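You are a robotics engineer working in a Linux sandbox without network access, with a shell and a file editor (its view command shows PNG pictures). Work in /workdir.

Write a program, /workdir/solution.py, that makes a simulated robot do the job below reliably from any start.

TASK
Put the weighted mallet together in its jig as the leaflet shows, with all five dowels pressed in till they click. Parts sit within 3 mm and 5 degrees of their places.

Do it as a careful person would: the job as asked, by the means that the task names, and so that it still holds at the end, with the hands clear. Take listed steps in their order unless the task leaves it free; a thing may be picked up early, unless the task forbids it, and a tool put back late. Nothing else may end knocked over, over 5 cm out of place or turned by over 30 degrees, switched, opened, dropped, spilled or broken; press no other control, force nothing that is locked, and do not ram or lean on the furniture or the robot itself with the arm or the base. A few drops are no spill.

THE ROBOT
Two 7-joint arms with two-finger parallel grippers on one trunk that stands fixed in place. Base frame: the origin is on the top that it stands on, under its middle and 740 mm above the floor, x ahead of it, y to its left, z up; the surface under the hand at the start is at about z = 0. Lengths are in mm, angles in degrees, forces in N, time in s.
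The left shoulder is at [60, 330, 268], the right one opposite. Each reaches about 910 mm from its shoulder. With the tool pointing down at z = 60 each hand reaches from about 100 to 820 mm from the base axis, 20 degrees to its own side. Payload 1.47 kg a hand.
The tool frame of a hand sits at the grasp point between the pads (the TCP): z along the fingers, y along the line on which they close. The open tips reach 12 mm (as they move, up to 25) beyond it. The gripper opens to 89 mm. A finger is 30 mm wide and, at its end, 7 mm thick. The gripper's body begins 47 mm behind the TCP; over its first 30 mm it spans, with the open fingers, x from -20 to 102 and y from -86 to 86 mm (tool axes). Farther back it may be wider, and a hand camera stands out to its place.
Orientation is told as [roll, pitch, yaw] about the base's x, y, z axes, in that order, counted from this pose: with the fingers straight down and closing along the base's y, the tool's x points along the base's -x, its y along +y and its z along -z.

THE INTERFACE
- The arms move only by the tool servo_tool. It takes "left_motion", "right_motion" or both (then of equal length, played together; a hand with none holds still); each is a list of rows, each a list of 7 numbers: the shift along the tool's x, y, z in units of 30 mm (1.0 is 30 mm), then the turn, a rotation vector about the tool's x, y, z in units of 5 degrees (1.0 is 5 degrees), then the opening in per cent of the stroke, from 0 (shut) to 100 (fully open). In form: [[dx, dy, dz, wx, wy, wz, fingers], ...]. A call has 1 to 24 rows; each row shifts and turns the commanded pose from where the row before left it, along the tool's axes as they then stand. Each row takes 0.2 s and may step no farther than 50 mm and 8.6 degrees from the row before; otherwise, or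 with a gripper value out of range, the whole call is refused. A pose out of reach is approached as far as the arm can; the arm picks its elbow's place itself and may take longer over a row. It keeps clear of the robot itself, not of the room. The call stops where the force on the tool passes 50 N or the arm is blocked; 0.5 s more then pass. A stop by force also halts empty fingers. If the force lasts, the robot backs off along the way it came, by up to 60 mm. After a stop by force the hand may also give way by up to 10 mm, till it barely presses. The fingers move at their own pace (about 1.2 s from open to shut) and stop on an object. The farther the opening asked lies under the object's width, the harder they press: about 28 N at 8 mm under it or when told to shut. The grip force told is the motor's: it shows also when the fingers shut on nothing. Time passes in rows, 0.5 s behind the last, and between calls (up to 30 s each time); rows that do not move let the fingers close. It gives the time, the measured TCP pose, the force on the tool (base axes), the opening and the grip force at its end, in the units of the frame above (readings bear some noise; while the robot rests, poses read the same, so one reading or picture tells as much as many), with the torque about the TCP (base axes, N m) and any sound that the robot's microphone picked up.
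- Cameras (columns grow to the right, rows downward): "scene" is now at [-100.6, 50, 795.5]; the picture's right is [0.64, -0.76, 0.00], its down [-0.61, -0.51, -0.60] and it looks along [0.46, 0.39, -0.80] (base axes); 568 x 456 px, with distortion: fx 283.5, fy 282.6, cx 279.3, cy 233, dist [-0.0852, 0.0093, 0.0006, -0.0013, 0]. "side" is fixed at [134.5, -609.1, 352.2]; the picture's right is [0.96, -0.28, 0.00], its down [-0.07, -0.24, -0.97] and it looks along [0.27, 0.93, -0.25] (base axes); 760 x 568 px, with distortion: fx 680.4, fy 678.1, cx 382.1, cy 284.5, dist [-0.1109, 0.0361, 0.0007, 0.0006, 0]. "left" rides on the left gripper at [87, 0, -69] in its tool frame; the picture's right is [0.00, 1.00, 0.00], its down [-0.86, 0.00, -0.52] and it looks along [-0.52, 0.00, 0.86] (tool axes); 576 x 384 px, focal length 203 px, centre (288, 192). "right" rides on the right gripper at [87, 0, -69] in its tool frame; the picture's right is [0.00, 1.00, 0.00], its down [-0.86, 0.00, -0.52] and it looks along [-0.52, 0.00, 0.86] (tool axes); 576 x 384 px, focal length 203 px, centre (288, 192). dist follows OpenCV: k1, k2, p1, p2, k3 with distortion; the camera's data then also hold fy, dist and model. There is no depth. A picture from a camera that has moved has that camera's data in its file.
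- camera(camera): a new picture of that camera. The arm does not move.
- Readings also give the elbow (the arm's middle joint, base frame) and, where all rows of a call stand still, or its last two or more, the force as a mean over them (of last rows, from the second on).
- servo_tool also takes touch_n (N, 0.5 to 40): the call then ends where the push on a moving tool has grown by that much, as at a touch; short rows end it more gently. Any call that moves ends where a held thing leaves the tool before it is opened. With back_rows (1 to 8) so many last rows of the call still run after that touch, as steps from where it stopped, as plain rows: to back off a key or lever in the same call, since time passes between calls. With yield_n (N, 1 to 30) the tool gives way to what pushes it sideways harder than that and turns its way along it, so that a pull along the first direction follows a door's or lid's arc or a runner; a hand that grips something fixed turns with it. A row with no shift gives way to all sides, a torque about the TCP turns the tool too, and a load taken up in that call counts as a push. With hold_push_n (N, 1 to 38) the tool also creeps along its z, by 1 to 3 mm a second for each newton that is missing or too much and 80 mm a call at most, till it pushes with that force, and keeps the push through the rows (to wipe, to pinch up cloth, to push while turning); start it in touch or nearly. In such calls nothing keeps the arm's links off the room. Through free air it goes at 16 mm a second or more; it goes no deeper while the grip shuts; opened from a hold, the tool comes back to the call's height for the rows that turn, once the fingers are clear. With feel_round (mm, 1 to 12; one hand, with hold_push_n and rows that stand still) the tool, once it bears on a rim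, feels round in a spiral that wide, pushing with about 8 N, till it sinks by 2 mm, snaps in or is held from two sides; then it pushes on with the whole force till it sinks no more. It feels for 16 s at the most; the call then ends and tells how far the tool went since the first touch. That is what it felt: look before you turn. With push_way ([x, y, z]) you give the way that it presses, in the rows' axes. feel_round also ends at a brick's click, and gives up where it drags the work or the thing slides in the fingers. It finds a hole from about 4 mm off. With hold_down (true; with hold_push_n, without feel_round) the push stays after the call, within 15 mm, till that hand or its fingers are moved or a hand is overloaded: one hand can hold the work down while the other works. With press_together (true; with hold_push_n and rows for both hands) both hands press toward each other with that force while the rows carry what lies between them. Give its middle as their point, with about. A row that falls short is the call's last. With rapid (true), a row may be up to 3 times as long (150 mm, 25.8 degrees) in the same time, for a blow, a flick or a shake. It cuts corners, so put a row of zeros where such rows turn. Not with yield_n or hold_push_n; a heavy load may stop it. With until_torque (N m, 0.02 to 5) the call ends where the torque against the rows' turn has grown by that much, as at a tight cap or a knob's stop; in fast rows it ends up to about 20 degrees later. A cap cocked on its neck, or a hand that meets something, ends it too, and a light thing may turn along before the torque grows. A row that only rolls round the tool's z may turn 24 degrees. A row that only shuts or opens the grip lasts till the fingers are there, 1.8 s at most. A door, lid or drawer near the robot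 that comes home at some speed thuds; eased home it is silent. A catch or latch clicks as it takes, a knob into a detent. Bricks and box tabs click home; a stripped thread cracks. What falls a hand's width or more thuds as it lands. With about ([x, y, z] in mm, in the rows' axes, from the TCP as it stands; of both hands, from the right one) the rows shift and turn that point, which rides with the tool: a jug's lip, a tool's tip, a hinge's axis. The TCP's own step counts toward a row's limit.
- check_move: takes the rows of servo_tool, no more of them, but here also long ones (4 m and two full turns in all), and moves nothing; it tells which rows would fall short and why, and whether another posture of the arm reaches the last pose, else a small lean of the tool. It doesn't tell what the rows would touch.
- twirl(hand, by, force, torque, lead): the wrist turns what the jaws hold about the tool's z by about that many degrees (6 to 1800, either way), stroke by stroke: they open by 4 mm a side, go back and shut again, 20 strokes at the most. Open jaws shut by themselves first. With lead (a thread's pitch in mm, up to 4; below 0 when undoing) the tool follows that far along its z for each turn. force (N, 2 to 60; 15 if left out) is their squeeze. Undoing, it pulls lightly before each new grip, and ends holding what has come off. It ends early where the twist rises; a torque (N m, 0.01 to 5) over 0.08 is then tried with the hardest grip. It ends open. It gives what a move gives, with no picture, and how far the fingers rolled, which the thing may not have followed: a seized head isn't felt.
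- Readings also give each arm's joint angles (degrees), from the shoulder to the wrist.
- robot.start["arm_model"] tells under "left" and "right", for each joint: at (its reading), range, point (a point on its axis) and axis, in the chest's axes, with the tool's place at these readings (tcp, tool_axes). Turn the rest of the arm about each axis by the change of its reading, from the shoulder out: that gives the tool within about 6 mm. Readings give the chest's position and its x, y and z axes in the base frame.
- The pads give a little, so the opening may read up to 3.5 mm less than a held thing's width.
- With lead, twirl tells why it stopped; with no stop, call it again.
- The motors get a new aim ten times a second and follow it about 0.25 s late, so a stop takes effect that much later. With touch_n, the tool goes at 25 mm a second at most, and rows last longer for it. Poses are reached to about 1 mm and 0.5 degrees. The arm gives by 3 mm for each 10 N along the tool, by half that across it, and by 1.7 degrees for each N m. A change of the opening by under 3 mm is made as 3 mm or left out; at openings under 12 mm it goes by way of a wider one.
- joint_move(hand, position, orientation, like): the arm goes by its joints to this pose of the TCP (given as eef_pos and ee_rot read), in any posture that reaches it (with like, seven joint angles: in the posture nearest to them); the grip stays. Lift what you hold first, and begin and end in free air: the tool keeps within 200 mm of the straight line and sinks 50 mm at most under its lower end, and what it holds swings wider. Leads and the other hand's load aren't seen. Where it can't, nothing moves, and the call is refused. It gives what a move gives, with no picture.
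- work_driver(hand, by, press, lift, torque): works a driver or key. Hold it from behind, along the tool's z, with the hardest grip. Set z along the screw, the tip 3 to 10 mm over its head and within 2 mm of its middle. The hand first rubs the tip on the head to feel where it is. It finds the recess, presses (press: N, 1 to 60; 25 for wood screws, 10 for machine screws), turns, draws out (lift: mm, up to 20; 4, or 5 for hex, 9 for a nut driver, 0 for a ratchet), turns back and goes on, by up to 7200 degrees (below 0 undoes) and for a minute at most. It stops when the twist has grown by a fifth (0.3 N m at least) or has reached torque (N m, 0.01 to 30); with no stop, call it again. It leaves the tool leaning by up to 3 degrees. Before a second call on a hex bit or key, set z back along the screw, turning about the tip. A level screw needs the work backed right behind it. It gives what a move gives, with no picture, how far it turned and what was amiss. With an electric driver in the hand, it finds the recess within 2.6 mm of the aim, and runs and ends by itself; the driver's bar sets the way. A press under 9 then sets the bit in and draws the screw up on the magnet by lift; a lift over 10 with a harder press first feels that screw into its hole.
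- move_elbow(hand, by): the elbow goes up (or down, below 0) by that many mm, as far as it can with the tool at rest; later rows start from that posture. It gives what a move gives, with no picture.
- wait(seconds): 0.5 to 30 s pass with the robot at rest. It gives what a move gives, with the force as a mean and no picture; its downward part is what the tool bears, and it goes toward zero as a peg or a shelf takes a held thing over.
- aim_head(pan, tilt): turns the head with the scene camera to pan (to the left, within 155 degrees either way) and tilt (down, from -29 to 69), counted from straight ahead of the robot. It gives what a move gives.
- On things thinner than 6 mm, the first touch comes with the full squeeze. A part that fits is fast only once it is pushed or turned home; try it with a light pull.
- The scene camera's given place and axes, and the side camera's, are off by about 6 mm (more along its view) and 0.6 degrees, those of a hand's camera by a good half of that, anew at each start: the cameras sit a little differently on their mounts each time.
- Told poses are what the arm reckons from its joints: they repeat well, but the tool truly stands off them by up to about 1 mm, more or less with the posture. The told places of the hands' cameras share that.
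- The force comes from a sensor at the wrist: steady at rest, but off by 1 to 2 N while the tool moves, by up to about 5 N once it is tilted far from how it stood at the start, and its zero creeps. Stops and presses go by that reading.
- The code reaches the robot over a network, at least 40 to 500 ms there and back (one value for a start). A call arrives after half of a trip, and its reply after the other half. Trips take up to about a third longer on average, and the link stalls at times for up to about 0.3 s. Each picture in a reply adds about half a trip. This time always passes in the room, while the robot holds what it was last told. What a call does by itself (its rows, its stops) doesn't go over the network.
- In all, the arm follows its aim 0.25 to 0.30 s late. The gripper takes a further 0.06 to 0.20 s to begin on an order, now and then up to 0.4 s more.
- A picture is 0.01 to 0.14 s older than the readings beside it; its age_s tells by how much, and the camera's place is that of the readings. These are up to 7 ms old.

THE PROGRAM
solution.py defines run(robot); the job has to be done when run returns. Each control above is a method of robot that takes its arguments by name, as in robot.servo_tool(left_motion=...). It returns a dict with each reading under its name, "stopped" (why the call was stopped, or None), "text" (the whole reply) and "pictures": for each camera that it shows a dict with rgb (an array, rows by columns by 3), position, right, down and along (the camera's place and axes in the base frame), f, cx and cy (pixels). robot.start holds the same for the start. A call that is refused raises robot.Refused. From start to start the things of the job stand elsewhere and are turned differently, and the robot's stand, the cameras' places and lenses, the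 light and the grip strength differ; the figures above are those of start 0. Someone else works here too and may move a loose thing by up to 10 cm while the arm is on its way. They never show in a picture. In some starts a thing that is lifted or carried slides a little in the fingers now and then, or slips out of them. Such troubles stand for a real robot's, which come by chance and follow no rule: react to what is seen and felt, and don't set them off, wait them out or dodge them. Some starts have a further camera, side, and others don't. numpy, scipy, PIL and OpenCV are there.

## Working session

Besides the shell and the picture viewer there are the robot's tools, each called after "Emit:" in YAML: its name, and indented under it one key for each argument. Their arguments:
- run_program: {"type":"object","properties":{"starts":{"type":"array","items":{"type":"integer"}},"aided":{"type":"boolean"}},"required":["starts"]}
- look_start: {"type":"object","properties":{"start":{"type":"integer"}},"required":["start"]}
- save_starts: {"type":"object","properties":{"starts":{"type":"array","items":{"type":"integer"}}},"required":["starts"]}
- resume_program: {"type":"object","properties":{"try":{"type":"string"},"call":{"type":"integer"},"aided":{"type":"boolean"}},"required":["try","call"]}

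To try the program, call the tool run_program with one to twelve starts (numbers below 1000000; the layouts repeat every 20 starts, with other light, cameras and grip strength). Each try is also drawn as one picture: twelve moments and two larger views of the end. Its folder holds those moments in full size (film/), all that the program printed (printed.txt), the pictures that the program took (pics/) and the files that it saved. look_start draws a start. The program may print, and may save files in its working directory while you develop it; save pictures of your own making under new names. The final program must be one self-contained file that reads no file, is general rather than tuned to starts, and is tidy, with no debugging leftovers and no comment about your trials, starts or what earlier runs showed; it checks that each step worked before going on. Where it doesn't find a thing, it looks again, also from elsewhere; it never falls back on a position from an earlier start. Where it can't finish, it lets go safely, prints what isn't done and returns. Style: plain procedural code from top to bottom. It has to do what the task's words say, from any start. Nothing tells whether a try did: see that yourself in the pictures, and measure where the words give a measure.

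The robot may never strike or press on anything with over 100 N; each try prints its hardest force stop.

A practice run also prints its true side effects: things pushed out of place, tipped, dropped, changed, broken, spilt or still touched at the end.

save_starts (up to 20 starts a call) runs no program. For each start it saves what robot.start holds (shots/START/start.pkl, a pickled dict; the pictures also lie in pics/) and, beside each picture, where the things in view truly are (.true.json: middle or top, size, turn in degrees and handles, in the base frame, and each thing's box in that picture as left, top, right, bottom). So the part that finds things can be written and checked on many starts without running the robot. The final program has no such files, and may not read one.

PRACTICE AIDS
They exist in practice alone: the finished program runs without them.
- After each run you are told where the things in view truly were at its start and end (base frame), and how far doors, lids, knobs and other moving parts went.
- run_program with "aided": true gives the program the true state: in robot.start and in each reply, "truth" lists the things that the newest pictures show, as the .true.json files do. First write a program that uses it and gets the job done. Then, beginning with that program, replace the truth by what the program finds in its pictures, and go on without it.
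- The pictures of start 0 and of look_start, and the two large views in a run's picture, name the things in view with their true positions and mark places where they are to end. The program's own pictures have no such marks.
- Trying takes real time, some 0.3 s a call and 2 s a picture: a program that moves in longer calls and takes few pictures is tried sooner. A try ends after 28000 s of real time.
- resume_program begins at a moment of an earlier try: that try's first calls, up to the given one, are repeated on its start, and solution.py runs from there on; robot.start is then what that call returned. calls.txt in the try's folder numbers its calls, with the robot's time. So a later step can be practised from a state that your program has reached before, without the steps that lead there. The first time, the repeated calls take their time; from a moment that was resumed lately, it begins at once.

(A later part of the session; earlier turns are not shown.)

```bash
cd /workdir; cat > pr.sh <<'E'
#!/bin/sh
# compact log
grep -v -E '^    (look|jm)|^   scores' runs/$1/printed.txt | cut -c1-${2:-200}
E
chmod +x pr.sh; ./pr.sh 007_start1 | sed -n '13,45p'; echo; ./pr.sh 007_start0 | head -175
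```

```text
   weight [366.4, -155.3, 10.5] yaw 0.3 tilt 0.0 | err [0.4, -0.3, -0.5] ttilt 0 
STEP ('marked cheek', 0, 0) [40s] real 29
  confirm True [0.83, 0.79] marked cheek [255.5, 421.5, 9.0] yaw 138.1 tilt 0.0 | err [-0.5, -0.5, -0.0] dyaw 0.1 ttilt 0
  pick left final head 48 tilt 0 w 58+20 tcp [0.0, 0.0, 27.1]
  grip 0.69 d [0.2, 0.2, 0.1] rot [0.2, 0.1, -0.3] reg [-0.2, 0.1, -0.2] marked cheek [464.1, 150.6, 91.1] yaw -179.7 tilt 0.2 | err [0.1, -0.4, 0.1] dyaw 0.3 ttilt 0
Trying again, as the marked cheek slipped out of the fingers.
  seek marked cheek [464.6, 150.5, 42.7] yaw -179.7 tilt 0.2 | err [0.6, -0.5, -48.3] dyaw 0.3 ttilt 0
  settled 0.00 (3 views) marked cheek [464.5, 150.3, 17.1] yaw 0.6 tilt 0.1 | err [-0.5, 0.3, 0.1] dyaw 0.6 ttilt 0
  settled 0.00 (3 views) marked cheek [464.5, 150.3, 17.1] yaw 0.6 tilt 0.1 | err [-0.5, 0.3, 0.1] dyaw 0.6 ttilt 0
  settled 0.00 (3 views) marked cheek [464.5, 150.3, 17.4] yaw 0.6 tilt 0.1 | err [-0.5, 0.3, 0.4] dyaw 0.6 ttilt 0
    REFUSED joint_move was refused: it found no way there; nothing moved [-9.0, -81.0, 0.0, 164.0, 0.0, 97.0, -47.0] -> [37.0, -21.0, 25.0, 134.0, -170.0, -66.0, -162.0] [135.0, 119.0, 240.0]
    REFUSED joint_move was refused: it found no way there; nothing moved [-9.0, -81.0, 0.0, 164.0, 0.0, 97.0, -47.0] -> [14.0, -51.0, 13.0, 149.0, -85.0, 16.0, -104.0] [427.0, 135.0, 481.0]
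  settled 0.00 (12 views) marked cheek [464.5, 150.3, 17.2] yaw 0.6 tilt 0.2 | err [-0.5, 0.3, 0.2] dyaw 0.6 ttilt 0
  settled 0.00 (12 views) marked cheek [464.5, 150.3, 17.2] yaw -179.4 tilt 0.2 | err [-0.5, 0.3, 0.2] dyaw 0.6 ttilt 0
  settled 0.00 (3 views) marked cheek [464.4, 150.1, 17.4] yaw 0.6 tilt 0.0 | err [-0.6, 0.1, 0.4] dyaw 0.6 ttilt 0
  settled 0.00 (21 views) marked cheek [464.5, 150.3, 17.4] yaw 0.6 tilt 0.2 | err [-0.5, 0.3, 0.4] dyaw 0.6 ttilt 0
  settled 0.00 (21 views) marked cheek [464.5, 150.3, 17.4] yaw -179.4 tilt 0.2 | err [-0.5, 0.3, 0.4] dyaw 0.6 ttilt 0
  settled 0.00 (3 views) marked cheek [464.3, 150.2, 17.3] yaw 0.6 tilt 0.2 | err [-0.7, 0.2, 0.3] dyaw 0.6 ttilt 0
Trying again, as the marked cheek was not found.
  seek marked cheek [464.6, 150.5, 42.7] yaw -179.7 tilt 0.2 | err [-0.4, 0.5, 25.7] dyaw 0.3 ttilt 0
  settled 0.00 (3 views) marked cheek [464.4, 150.0, 17.8] yaw 0.6 tilt 0.1 | err [-0.6, -0.0, 0.8] dyaw 0.6 ttilt 0
  settled 0.00 (3 views) marked cheek [464.4, 150.0, 17.8] yaw 0.6 tilt 0.1 | err [-0.6, -0.0, 0.8] dyaw 0.6 ttilt 0
  settled 0.00 (3 views) marked cheek [464.6, 150.1, 17.4] yaw 0.5 tilt 0.1 | err [-0.4, 0.1, 0.4] dyaw 0.5 ttilt 0
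  settled 0.00 (12 views) marked cheek [464.7, 150.2, 17.7] yaw 0.5 tilt 0.7 | err [-0.3, 0.2, 0.7] dyaw 0.5 ttilt 0
  settled 0.00 (12 views) marked cheek [464.7, 150.2, 17.7] yaw -179.5 tilt 0.7 | err [-0.3, 0.2, 0.7] dyaw 0.5 ttilt 0
  settled 0.00 (3 views) marked cheek [464.6, 150.2, 17.5] yaw 0.6 tilt 0.1 | err [-0.4, 0.2, 0.5] dyaw 0.6 ttilt 0
    REFUSED joint_move was refused: it found no way there; nothing moved [-8.0, -20.0, 0.0, 136.0, -0.0, 65.0, 58.0] -> [-9.0, -81.0, 0.0, 164.0, -0.0, 97.0, 57.0] [184.0, 349.0, 240.0]
    REFUSED joint_move was refused: it found no way there; nothing moved [-8.0, -51.0, 0.0, 150.0, 0.0, 81.0, 58.0] -> [-9.0, -81.0, 0.0, 164.0, -0.0, 97.0, 57.0] [184.0, 349.0, 240.0]
    REFUSED joint_move was refused: it found no way there; nothing moved [-8.0, -66.0, 0.0, 157.0, 0.0, 89.0, 58.0] -> [-9.0, -81.0, 0.0, 164.0, -0.0, 97.0, 57.0] [184.0, 349.0, 240.0]
    REFUSED joint_move was refused: it found no way there; nothing moved [-8.0, -66.0, 0.0, 157.0, 0.0, 89.0, 58.0] -> [-9.0, -81.0, 0.0, 164.0, -0.0, 97.0, 87.0] [184.0, 349.0, 240.0]
    REFUSED joint_move was refused: it found no way there; nothing moved [-10.0, -74.0, 1.0, 160.0, 1.0, 93.0, 71.0] -> [-9.0, -81.0, 0.0, 164.0, -0.0, 97.0, 87.0] [184.0, 349.0, 240.0]
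    REFUSED joint_move was refused: it found no way there; nothing moved [-10.0, -74.0, 1.0, 160.0, 1.0, 93.0, 71.0] -> [-9.0, -77.0, 0.0, 162.0, 0.0, 95.0, 79.0] [195.0, 350.0, 247.0]
  settled 0.00 (21 views) marked cheek [464.6, 150.2, 17.6] yaw 0.5 tilt 0.3 | err [-0.4, 0.2, 0.6] dyaw 0.5 ttilt 0

survey [45s] mount [-2.2, 2.3, -4.6] [-0.04, 0.06, 0.18]
   ('jig', [464.1, 250.3, 0.0], 0.12) 
   ('rack', [379.5, 89.7, 0.0], 0.15) 
   ('wall', [0.0, 640.2, 0.0], 0.0) 
   ('leaflet', [576.2, 207.5, 0.0], -2.88) 
   marked cheek [166.9, 525.6, 9.0] yaw 111.6 tilt 0.0 | err [-1.1, -0.4, 0.0] dyaw -0.4 ttilt 0 
   red cheek [542.2, 465.3, 9.0] yaw 95.7 tilt 0.0 | err [-0.8, 0.3, -0.0] dyaw -0.3 ttilt 0 
   handle [318.8, 396.0, 11.0] yaw -1.4 tilt 0.0 | err [-0.2, 0.0, 0.0] dyaw -0.4 ttilt 0 
   block [334.0, -29.0, 11.0] yaw 169.9 tilt 0.0 | err [0.0, 0.0, 0.0] dyaw -0.1 ttilt 0 
   block [227.3, 47.4, 11.0] yaw 142.0 tilt 0.0 | err [-0.7, -0.6, 0.0] dyaw 1.0 ttilt 0 
   weight [516.6, 70.4, 10.5] yaw 0.1 tilt 0.0 | err [-0.4, 0.4, -0.5] ttilt 0 
   weight [166.9, 138.4, 10.5] yaw 0.1 tilt 0.0 | err [-1.1, -0.6, -0.5] ttilt 0 
STEP ('marked cheek', 0, 0) [45s] real 30
  confirm True [0.84, 0.8, 0.32] marked cheek [167.9, 525.5, 9.0] yaw 111.6 tilt 0.0 | err [-0.1, -0.5, 0.0] dyaw -0.4 ttilt 0
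  pick left final head 22 tilt 0 w 58+20 tcp [0.0, 0.0, 27.1]
Trying again, as the marked cheek slipped out of the fingers.
  seek marked cheek [167.5, 525.2, 91.7] yaw 111.6 tilt 0.0 | err [-0.5, -0.8, 82.7] dyaw -0.4 ttilt 0
  settled 0.86 (3 views) marked cheek [168.4, 526.0, 9.3] yaw 110.6 tilt 0.1 | err [0.4, 0.0, 0.3] dyaw 0.6 ttilt 0
  settled 0.39 (3 views) marked cheek [187.0, 533.1, 9.3] yaw 110.6 tilt 0.2 | err [19.0, 7.1, 0.3] dyaw 0.6 ttilt 0
  settled 0.38 (3 views) marked cheek [150.4, 519.3, 9.3] yaw 110.6 tilt 0.3 | err [-17.6, -6.7, 0.3] dyaw 0.6 ttilt 0
  settled 0.30 (3 views) marked cheek [215.5, 543.8, 9.3] yaw 110.6 tilt 0.3 | err [47.5, 17.8, 0.3] dyaw 0.6 ttilt 0
  settled 0.00 (3 views) marked cheek [199.3, 559.8, 10.3] yaw 161.9 tilt 7.9 | err [31.3, 33.8, 1.3] dyaw 51.9 ttilt 0
  settled 0.86 (3 views) marked cheek [168.4, 526.1, 9.6] yaw 110.6 tilt 0.0 | err [0.4, 0.1, 0.6] dyaw 0.6 ttilt 0
  seek found marked cheek [168.4, 526.1, 9.6] yaw 110.6 tilt 0.0 | err [0.4, 0.1, 0.6] dyaw 0.6 ttilt 0
  confirm True [0.84, 0.8, 0.28] marked cheek [168.3, 526.4, 9.6] yaw 110.6 tilt 0.0 | err [0.3, 0.4, 0.6] dyaw 0.6 ttilt 0
  pick left final head 21 tilt 0 w 58+20 tcp [0.0, 0.0, 27.1]
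  grip 0.82 d [-0.1, 0.0, 4.0] rot [0.0, 0.2, -0.1] reg [-0.3, 0.5, -0.3] marked cheek [464.0, 250.6, 86.6] yaw -179.9 tilt 0.1 | err [-1.0, 0.6, 0.6] dyaw 0.1 ttilt 0
  grip 0.82 d [0.0, -0.0, -0.0] rot [0.1, 0.0, -0.0] reg [-0.5, 0.4, -0.1] marked cheek [464.0, 250.6, 31.8] yaw -179.5 tilt 0.3 | err [-1.0, 0.6, -0.2] dyaw 0.5 ttilt 0
  lowered True height 3.8 (release 4, entry 8)
  inspect 0.3 [0.85, 0.85, 0.85] off [-0.4, -0.0, 0.3] marked cheek [463.6, 250.2, 17.3] yaw -179.9 tilt 0.0 | err [-0.4, 0.2, 0.3] dyaw 0.1 ttilt 0
STEP ('dowel', -19.5, 41) [142s] real 65
  confirm True [0.7, 0.24, 0.0] dowel [307.6, 111.7, 31.0] yaw 0.2 tilt 0.0 | err [-0.4, -0.3, 0.0] ttilt 0
  pick left final head 0 tilt 0 w 10+20 tcp [0.0, 0.0, 58.0]
  grip 0.79 d [-0.1, 0.0, -0.4] rot [-0.0, -0.2, 0.0] reg [-0.3, 0.3, -0.2] dowel [443.4, 291.0, 109.6] yaw 0.1 tilt 0.3 | err [-0.6, 0.0, 0.6] ttilt 0
  grip 0.73 d [0.1, 0.0, -0.0] rot [-0.0, 0.2, 0.0] reg [-0.4, 0.4, -0.3] dowel [444.2, 291.1, 58.9] yaw 0.1 tilt 0.4 | err [-0.8, 0.1, -0.1] ttilt 1
    servo [444.4, 290.9, 82.8] aim [444.4, 291.1, 75.3] F [0.0, -0.4, 0.6] gap 9.9  stopped in row 7 (left hand): the force on the tool changed by as much
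    servo [444.7, 289.5, 74.4] aim [444.4, 291.1, 82.8] F [0.4, -0.3, 1.2] gap 9.9  FEEL stopped in row 3 (left hand): it sank and bears again, or is held from
  lowered True height 4.8 (release 5, entry 14)
  pushed to 11 N: tcp z 73.9 clicks 0
    servo [444.7, 291.6, 93.8] aim [444.0, 291.2, 45.4] F [0.0, -0.4, 0.9] gap 0.0  stopped in row 9 (left hand): the force on the tool changed by as much
    servo [443.4, 292.3, 89.8] aim [441.0, 291.8, 84.8] F [0.3, -0.2, 9.5] gap 0.0 snap 
  pushed to 28 N: tcp z 89.3 clicks 1
  pressed 28: top 64.9
  inspect -0.6 [0.77, 0.5, 0.48, 0.55, 0.54] off [0.1, -0.4, -0.6] dowel [444.1, 290.8, 38.4] yaw 0.1 tilt 0.2 | err [-0.9, 0.8, -0.6] ttilt 1
STEP ('dowel', -19.5, -41) [208s] real 90
  confirm True [0.72, 0.0, 0.0] dowel [343.8, 67.6, 31.0] yaw 0.2 tilt 0.0 | err [-0.2, -0.4, 0.0] ttilt 0
  pick left final head 0 tilt 0 w 10+20 tcp [0.0, 0.0, 58.0]
  grip 0.81 d [0.1, 0.0, 1.5] rot [-0.0, -0.1, 0.0] reg [-0.2, 0.4, 0.2] dowel [443.9, 208.9, 108.1] yaw 0.1 tilt 0.1 | err [-1.1, -0.1, 0.1] ttilt 0
  grip 0.75 d [0.1, 0.0, -0.0] rot [-0.0, 0.2, -0.0] reg [-0.1, 0.6, -0.1] dowel [444.7, 209.4, 59.5] yaw 0.1 tilt 0.1 | err [-1.3, 0.4, -0.5] ttilt 0
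    servo [443.5, 208.9, 80.4] aim [444.1, 209.2, 76.9] F [0.1, -0.2, 0.0] gap 9.9  stopped in row 8 (left hand): the force on the tool changed by as much
    servo [444.3, 208.5, 71.1] aim [444.1, 209.2, 80.4] F [0.1, -0.4, -0.1] gap 9.9 snap FEEL stopped in row 3 (left hand): it sank and bears again, or is held from
  lowered True height -0.4 (release 5, entry 14)
  pushed to 11 N: tcp z 71.1 clicks 2
    servo [444.5, 209.1, 90.7] aim [444.2, 209.2, 45.4] F [-0.2, -0.6, 0.7] gap 0.0  stopped in row 10 (left hand): the force on the tool changed by as muc
  pushed to 12 N: tcp z 89.1 clicks 2
  pressed 12: top 64.7
  inspect -0.5 [0.78, 0.49, 0.47, 0.55, 0.52] off [0.1, -0.2, -0.5] dowel [444.3, 209.0, 38.5] yaw 0.1 tilt 0.1 | err [-0.7, 0.0, 0.5] ttilt 1
STEP ('dowel', 0, 0) [284s] real 123
  confirm True [0.76, 0.0, 0.0] dowel [379.6, 111.8, 31.0] yaw 0.2 tilt 0.0 | err [-0.4, -0.2, 0.0] ttilt 0
  pick left final head 0 tilt 0 w 10+20 tcp [0.0, 0.0, 58.0]
  grip 0.76 d [-0.1, -0.1, 0.0] rot [0.0, -0.2, 0.0] reg [-0.2, 0.5, 0.2] dowel [463.1, 251.0, 109.0] yaw 0.2 tilt 0.3 | err [-0.9, -0.0, 1.0] ttilt 0
  grip 0.77 d [0.2, 0.1, -0.1] rot [0.0, 0.3, -0.0] reg [-0.2, 0.6, -0.0] dowel [463.3, 250.0, 59.5] yaw 0.2 tilt 0.4 | err [-0.7, 0.0, 0.5] ttilt 0
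    servo [463.9, 249.7, 78.7] aim [464.6, 249.5, 74.9] F [0.1, -0.4, -0.7] gap 9.9  stopped in row 9 (left hand): the force on the tool changed by as much
    servo [466.1, 249.5, 70.3] aim [464.6, 249.5, 78.7] F [-0.7, -0.2, 0.9] gap 9.9 snap FEEL stopped in row 3 (left hand): it sank and bears again, or is held from
  lowered True height 0.4 (release 5, entry 14)
  pushed to 11 N: tcp z 69.2 clicks 3
    servo [464.1, 250.5, 89.7] aim [463.6, 250.2, 45.4] F [-0.4, -0.4, 0.5] gap 0.0  stopped in row 11 (left hand): the force on the tool changed by as muc
  pushed to 12 N: tcp z 89.0 clicks 3
  pressed 12: top 64.6
  inspect -2.2 [0.62, 0.36, 0.36, 0.48, 0.44] off [0.5, -0.1, -2.2] dowel [464.1, 250.1, 36.8] yaw 0.1 tilt 0.1 | err [-1.9, 0.1, -1.2] ttilt 2
STEP ('dowel', 19.5, 41) [359s] real 155
  confirm True [0.73, 0.16, 0.0] dowel [415.7, 67.7, 31.0] yaw 0.2 tilt 0.0 | err [-0.3, -0.3, 0.0] ttilt 0
  pick left final head 0 tilt 0 w 10+20 tcp [0.0, 0.0, 58.0]
  grip 0.70 d [0.1, -0.1, 0.5] rot [0.0, 0.1, 0.0] reg [-0.4, 0.5, 0.3] dowel [482.9, 291.2, 109.0] yaw 0.1 tilt 0.1 | err [-1.1, 0.2, -0.0] ttilt 0
  grip 0.71 d [0.2, 0.0, -0.2] rot [0.0, 0.4, -0.0] reg [-0.3, 0.6, 0.3] dowel [482.5, 291.9, 60.3] yaw 0.1 tilt 0.5 | err [-1.5, 0.9, 0.3] ttilt 0
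  grip 0.74 d [0.0, 0.0, -0.0] rot [-0.0, -0.0, 0.0] reg [-0.3, 0.6, 0.4] dowel [483.8, 291.7, 60.3] yaw 0.1 tilt 0.3 | err [-1.2, 0.7, 0.3] ttilt 0
  grip 0.69 d [0.0, 0.0, -0.1] rot [-0.0, -0.0, -0.0] reg [-0.6, 0.7, 0.4] dowel [482.9, 291.2, 59.2] yaw 0.1 tilt 0.2 | err [-1.1, 0.2, 0.2] ttilt 1
    servo [483.3, 290.6, 84.4] aim [483.3, 290.3, 75.4] F [-0.1, -0.5, 0.6] gap 9.9  stopped in row 6 (left hand): the force on the tool changed by as much
    servo [483.2, 289.7, 81.6] aim [483.0, 290.0, 75.1] F [0.1, -0.6, 1.0] gap 9.9  stopped in row 3 (left hand): the force on the tool changed by as much
  lowered False height 11.4 (release 5, entry 14)
  grip 0.51 d [-1.8, 0.1, -1.6] rot [-0.0, -7.0, 0.0] reg [-0.2, 0.8, -0.1] dowel [481.2, 290.5, 64.5] yaw 0.3 tilt 6.4 | err [-1.8, 0.5, -0.5] ttilt 8
  grip 0.78 d [-0.1, -0.0, 0.5] rot [0.0, -0.4, -0.0] reg [-0.5, 0.5, -0.1] dowel [482.6, 291.5, 59.3] yaw 0.3 tilt 0.4 | err [-1.4, 0.5, -0.7] ttilt 1
    servo [481.5, 290.2, 81.3] aim [481.7, 290.5, 73.6] F [-0.4, -0.4, 0.0] gap 9.9  stopped in row 7 (left hand): the force on the tool changed by as much
    servo [481.9, 290.4, 72.8] aim [481.7, 290.5, 81.3] F [-0.2, -0.5, 1.4] gap 9.9  FEEL stopped in row 3 (left hand): it sank and bears again, or is held from
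  lowered True height 3.7 (release 5, entry 14)
  pushed to 11 N: tcp z 71.9 clicks 3
    servo [483.6, 291.2, 93.4] aim [483.0, 291.3, 45.4] F [-0.4, -0.5, 0.8] gap 0.0  stopped in row 9 (left hand): the force on the tool changed by as much
    servo [482.2, 291.2, 90.0] aim [479.9, 291.1, 84.4] F [-0.2, -0.6, 9.3] gap 0.0 snap 
  pushed to 28 N: tcp z 90.0 clicks 4
  pressed 28: top 65.6
  inspect -0.3 [0.52, 0.39, 0.41, 0.47, 0.46] off [0.1, -0.2, -0.3] dowel [483.1, 291.0, 38.7] yaw 0.1 tilt 0.0 | err [-1.9, 0.0, -0.3] ttilt 1
STEP ('dowel', 19.5, -41) [466s] real 206
  confirm True [0.78, 0.23, 0.0] dowel [451.8, 111.9, 31.0] yaw 0.2 tilt 0.0 | err [-0.2, -0.1, 0.0] ttilt 0
  pick left final head 0 tilt 0 w 10+20 tcp [0.0, 0.0, 58.0]
  grip 0.72 d [0.2, 0.0, 0.6] rot [-0.0, 0.2, -0.0] reg [-0.2, 0.2, 0.1] dowel [483.0, 209.2, 108.9] yaw 0.1 tilt 0.1 | err [0.0, 0.2, 0.9] ttilt 1
  grip 0.76 d [0.1, 0.0, -0.2] rot [-0.0, 0.2, -0.0] reg [-0.3, 0.3, 0.1] dowel [483.4, 210.1, 59.4] yaw 0.1 tilt 0.3 | err [-0.6, 0.1, 0.4] ttilt 1
  grip 0.72 d [0.1, -0.0, -0.1] rot [-0.0, 0.0, 0.0] reg [-0.4, 0.3, -0.2] dowel [483.2, 208.6, 60.5] yaw 0.1 tilt 0.3 | err [-0.8, 0.6, 0.5] ttilt 1
  grip 0.73 d [0.0, 0.0, 0.0] rot [-0.0, -0.1, -0.0] reg [-0.3, 0.2, -0.1] dowel [483.1, 209.3, 59.8] yaw 0.1 tilt 0.4 | err [0.1, 0.3, 0.8] ttilt 0
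    servo [483.1, 209.2, 79.3] aim [483.5, 209.2, 75.1] F [-0.3, -0.7, -0.6] gap 9.9  stopped in row 9 (left hand): the force on the tool changed by as much
    servo [482.7, 208.5, 70.6] aim [483.5, 209.2, 79.3] F [-0.4, -0.6, 0.6] gap 9.9 snap FEEL stopped in row 3 (left hand): it sank and bears again, or is held from
  lowered True height 0.2 (release 5, entry 14)
  pushed to 11 N: tcp z 70.2 clicks 5
    servo [484.0, 208.9, 89.9] aim [483.2, 209.3, 45.4] F [0.0, -0.7, 0.5] gap 0.0  stopped in row 11 (left hand): the force on the tool changed by as muc
  pushed to 12 N: tcp z 88.9 clicks 5
  pressed 12: top 64.5
  inspect 0.5 [0.52, 0.49, 0.42, 0.5, 0.51] off [-0.0, -0.6, 0.5] dowel [483.2, 208.7, 39.5] yaw 0.1 tilt 0.1 | err [0.2, 0.7, 1.5] ttilt 1
STEP ('handle', 0, 0) [549s] real 247
  confirm True [0.71, 0.67, 0.6] handle [318.6, 396.3, 11.0] yaw -1.6 tilt 0.0 | err [-0.4, 0.3, 0.0] dyaw -0.6 ttilt 0
  pick left final head -2 tilt 0 w 32+20 tcp [-88.0, 0.0, 31.6]
  grip 0.71 d [0.3, -0.1, 1.8] rot [-0.0, 0.5, -0.1] reg [-0.0, 0.1, 0.1] handle [369.4, 250.5, 91.3] yaw -0.0 tilt 0.6 | err [-0.6, 0.5, -0.7] dyaw -0.0 ttilt 0
  grip 0.71 d [0.0, -0.0, 0.2] rot [0.0, 0.2, 0.0] reg [-0.0, 0.3, 0.1] handle [369.7, 249.8, 83.7] yaw 0.5 tilt 0.1 | err [-0.3, 0.8, -1.3] dyaw -0.5 ttilt 1
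  lowered True height -0.7 (release 0, entry 40)
  inspect -1.2 [0.68, 0.68, 0.59, 0.51, 0.37, 0.26, 0.26, 0.24, 0.25, 0.2, 0.18] off [-0.3, 0.5, -1.2] handle [369.0, 250.5, 35.8] yaw -0.1 tilt 0.3 | err [-1.0, 0.5, -1.2] dyaw -0.1 ttilt 0
STEP ('block', 0, 41) [592s] real 264
  confirm True [0.91, 0.87] block [227.0, 46.9, 11.0] yaw 141.4 tilt 0.0 | err [-1.0, -1.1, 0.0] dyaw 0.4 ttilt 0
  pick left final head 51 tilt 0 w 58+20 tcp [0.0, 0.0, 28.1]
  grip 0.74 d [-1.1, -0.1, 1.0] rot [0.1, -0.2, -0.1] reg [-0.2, 0.6, -0.5] block [462.8, 290.1, 91.7] yaw -179.7 tilt 0.4 | err [-0.2, 0.1, -0.3] dyaw 0.3 ttilt 0
  grip 0.74 d [-0.3, 0.0, 0.2] rot [0.0, -0.2, -0.1] reg [-0.2, 0.6, -0.6] block [463.7, 291.9, 84.3] yaw -179.7 tilt 0.2 | err [-0.3, -1.1, -0.7] dyaw 0.3 ttilt 0
  grip 0.75 d [-0.1, 0.0, 0.1] rot [0.0, 0.0, -0.1] reg [-0.4, 0.7, -0.5] block [463.9, 290.8, 83.3] yaw 179.9 tilt 0.3 | err [-0.1, -0.2, -0.7] dyaw -0.1 ttilt 1
  grip 0.74 d [0.0, -0.0, -0.0] rot [-0.0, -0.1, 0.0] reg [-0.3, 0.5, -0.2] block [463.2, 291.5, 84.2] yaw -179.6 tilt 0.2 | err [-0.8, -0.5, -0.8] dyaw 0.4 ttilt 0
  lowered True height -0.5 (release 0, entry 40)
  inspect -0.7 [0.85, 0.85, 0.26, 0.21, 0.3, 0.3, 0.27, 0.21, 0.28, 0.28, 0.22] off [0.4, 0.4, -0.7] block [463.9, 291.6, 36.3] yaw 179.9 tilt 0.0 | err [-1.1, -0.4, -0.7] dyaw -0.1 ttilt 0
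STEP ('block', 0, -41) [643s] real 289
  confirm True [0.89, 0.85, 0.11] block [333.9, -29.6, 11.0] yaw 170.2 tilt 0.0 | err [-0.1, -0.6, 0.0] dyaw 0.2 ttilt 0
  pick left final head 80 tilt 0 w 58+20 tcp [0.0, 0.0, 28.1]
  grip 0.71 d [-0.6, -0.0, 2.8] rot [0.1, -1.7, -0.1] reg [-0.2, -0.6, -0.2] block [463.3, 207.4, 89.8] yaw -180.0 tilt 1.6 | err [-0.7, -1.6, -0.2] dyaw 0.0 ttilt 2
  grip 0.77 d [-0.2, -0.0, 0.2] rot [0.0, -0.5, -0.1] reg [-0.4, -0.3, -0.2] block [463.3, 209.7, 83.5] yaw -179.8 tilt 0.7 | err [-0.7, -1.3, -0.5] dyaw 0.2 ttilt 1
  grip 0.76 d [-0.0, 0.0, -0.0] rot [0.0, 0.1, -0.1] reg [-0.3, -0.4, -0.0] block [464.1, 209.4, 84.5] yaw -179.8 tilt 0.2 | err [-0.9, -1.6, -0.5] dyaw 0.2 ttilt 0
    servo [464.4, 209.0, 94.3] aim [464.0, 209.6, 54.0] F [0.1, -0.7, -0.5] gap 58.1  stopped in row 8 (left hand): the force on the tool changed by as much
  lowered True height -0.4 (release 0, entry 40)
  inspect 0.1 [0.78, 0.76, 0.73, 0.12, 0.22, 0.28, 0.27, 0.25, 0.14, 0.17, 0.13] off [1.0, -0.9, 0.1] block [464.7, 208.3, 37.1] yaw -179.9 tilt 0.2 | err [-1.3, 1.3, 0.1] dyaw 0.1 ttilt 0
STEP ('weight', 0, 41) [708s] real 336
  confirm True [0.64, 0.61, 0.13] weight [167.1, 138.5, 10.5] yaw 0.1 tilt 0.0 | err [-0.9, -0.5, -0.5] ttilt 0
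  pick left final head 0 tilt 0 w 20+20 tcp [0.0, 0.0, 34.1]
  grip 0.65 d [-0.7, 0.0, 0.4] rot [-0.0, -5.6, 0.0] reg [-1.0, 1.1, 0.2] weight [462.3, 292.3, 92.0] yaw 0.0 tilt 5.5 | err [-1.7, 1.3, 1.0] ttilt 0
  grip 0.61 d [0.1, 0.0, -0.0] rot [-0.0, 0.3, -0.0] reg [-1.2, 0.9, -0.0] weight [462.5, 291.0, 66.0] yaw 0.1 tilt 0.3 | err [-1.5, 1.0, 0.0] ttilt 5
  grip 0.61 d [0.1, 0.0, -0.1] rot [-0.0, 0.3, -0.0] reg [-1.1, 1.0, -0.0] weight [464.0, 291.1, 65.4] yaw 0.1 tilt 0.6 | err [-2.0, 1.1, 0.4] ttilt 5
  lowered True height 14.6 (release 14, entry 22)
  inspect 4.5 [0.53, 0.55, 0.56, 0.12, 0.11, 0.13, 0.09] off [1.1, -0.0, 4.5] weight [464.7, 291.2, 41.0] yaw 0.1 tilt 0.1 | err [-2.3, 0.2, 4.0] ttilt 0
    servo [464.6, 291.2, 71.9] aim [464.7, 291.2, 31.0] F [-0.2, -0.9, 0.9] gap 0.0  stopped in row 20 (left hand): the force on the tool changed by as muc
  pushed to 10 N: tcp z 71.9 clicks 5
  pressed 10: top 47.5
  inspect 3.0 [0.6, 0.71, 0.7, 0.16, 0.1, 0.33, 0.29] off [-0.2, 0.3, 3.0] weight [463.3, 291.6, 39.5] yaw 0.1 tilt 0.1 | err [-3.7, 0.6, 2.5] ttilt 0
    servo [463.3, 291.5, 72.0] aim [463.3, 291.6, 29.4] F [-0.4, -0.7, 1.3] gap 0.0  stopped in row 19 (left hand): the force on the tool changed by as muc
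  pushed to 18 N: tcp z 72.0 clicks 5
  pressed 18: top 47.6
  inspect 4.6 [0.62, 0.7, 0.71, 0.19, 0.16, 0.35, 0.31] off [-0.0, 0.9, 4.6] weight [463.5, 292.2, 41.1] yaw 0.1 tilt 0.1 | err [-2.5, 1.2, 4.1] ttilt 0
Trying again, as the weight does not sit in its place.
Trying again, as there is no way to take hold of the weight.
  seek weight [463.5, 292.2, 41.1] yaw 0.1 tilt 0.1 | err [-2.5, 1.2, 4.1] ttilt 0
  settled 0.14 (9 views) weight [449.6, -131.9, 7.1] yaw 85.8 tilt 83.0 | err [-67.4, -201.9, -3.9] ttilt 0
  settled 0.12 (9 views) weight [449.7, -132.0, 8.0] yaw 0.4 tilt 12.6 | err [-67.3, -202.0, -3.0] ttilt 0
  settled 0.00 (9 views) weight [448.9, -161.7, 5.0] yaw 0.6 tilt 7.4 | err [-68.1, -231.7, -6.0] ttilt 0
  settled 0.05 (9 views) weight [449.6, -161.0, 5.4] yaw -91.5 tilt 95.0 | err [-67.4, -231.0, -5.6] ttilt 0
  settled 0.08 (9 views) weight [575.4, 76.8, 29.4] yaw -0.5 tilt 26.2 | err [58.4, 6.8, 18.4] ttilt 0
    REFUSED joint_move was refused: it found no way there; nothing moved [-44.0, -67.0, 0.0, 161.0, 0.0, 87.0, 44.0] -> [14.0, -86.0, 20.0, 162.0, 20.0, 103.0, 109.0] [134.0, 220.0, 240.0]
    REFUSED joint_move was refused: it found no way there; nothing moved [-14.0, -76.0, 10.0, 161.0, 10.0, 95.0, 77.0] -> [14.0, -86.0, 20.0, 162.0, 20.0, 103.0, 109.0] [134.0, 220.0, 240.0]
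    REFUSED joint_move was refused: it found no way there; nothing moved [-14.0, -76.0, 10.0, 161.0, 10.0, 95.0, 77.0] -> [-0.0, -81.0, 15.0, 161.0, 15.0, 99.0, 93.0] [179.0, 261.0, 245.0]
    REFUSED joint_move was refused: it found no way there; nothing moved [-14.0, -76.0, 10.0, 161.0, 10.0, 95.0, 77.0] -> [14.0, -86.0, 20.0, 162.0, 20.0, 103.0, 139.0] [134.0, 220.0, 240.0]
    REFUSED joint_move was refused: it found no way there; nothing moved [-14.0, -76.0, 10.0, 161.0, 10.0, 95.0, 77.0] -> [-0.0, -81.0, 15.0, 161.0, 15.0, 99.0, 108.0] [179.0, 261.0, 245.0]
    REFUSED joint_move was refused: it found no way there; nothing moved [-14.0, -76.0, 10.0, 161.0, 10.0, 95.0, 77.0] -> [-7.0, -79.0, 13.0, 161.0, 13.0, 97.0, 92.0] [195.0, 288.0, 246.0]
    REFUSED joint_move was refused: it found no way there; nothing moved [-14.0, -76.0, 10.0, 161.0, 10.0, 95.0, 77.0] -> [14.0, -86.0, 20.0, 162.0, 20.0, 103.0, 79.0] [134.0, 220.0, 240.0]
    REFUSED joint_move was refused: it found no way there; nothing moved [-14.0, -76.0, 10.0, 161.0, 10.0, 95.0, 77.0] -> [-0.0, -81.0, 15.0, 161.0, 15.0, 99.0, 78.0] [179.0, 261.0, 245.0]
    REFUSED joint_move was refused: it found no way there; nothing moved [-14.0, -76.0, 10.0, 161.0, 10.0, 95.0, 77.0] -> [-7.0, -79.0, 13.0, 161.0, 13.0, 97.0, 77.0] [195.0, 288.0, 246.0]
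  settled 0.12 (15 views) weight [449.9, -132.3, 8.6] yaw -89.2 tilt 121.4 | err [-67.1, -202.3, -2.4] ttilt 0
  settled 0.00 (15 views) weight [449.9, -130.5, 7.3] yaw -0.8 tilt 25.1 | err [-67.1, -200.5, -3.7] ttilt 0
  settled 0.00 (15 views) weight [450.9, -161.4, 4.5] yaw 0.2 tilt 8.0 | err [-66.1, -231.4, -6.5] ttilt 0
Trying again, as the weight was not found.
  seek weight [463.5, 292.2, 41.1] yaw 0.1 tilt 0.1 | err [-2.5, 1.2, 4.1] ttilt 0
  settled 0.00 (9 views) weight [450.1, -133.5, 6.5] yaw -86.7 tilt 116.7 | err [-66.9, -203.5, -4.5] ttilt 0
  settled 0.08 (9 views) weight [450.4, -212.4, 13.2] yaw -86.4 tilt 117.5 | err [-66.6, -282.4, 2.2] ttilt 0
  settled 0.00 (9 views) weight [450.0, -132.0, 6.6] yaw 3.5 tilt 27.5 | err [-67.0, -202.0, -4.4] ttilt 0
  settled 0.09 (9 views) weight [450.6, -209.3, 13.1] yaw 3.6 tilt 26.1 | err [-66.4, -279.3, 2.1] ttilt 0
  settled 0.00 (9 views) weight [448.8, -167.3, 3.1] yaw 0.0 tilt 15.0 | err [-68.2, -237.3, -7.9] ttilt 0
  settled 0.13 (15 views) weight [449.7, -132.8, 7.6] yaw -90.6 tilt 94.0 | err [-67.3, -202.8, -3.4] ttilt 0
```

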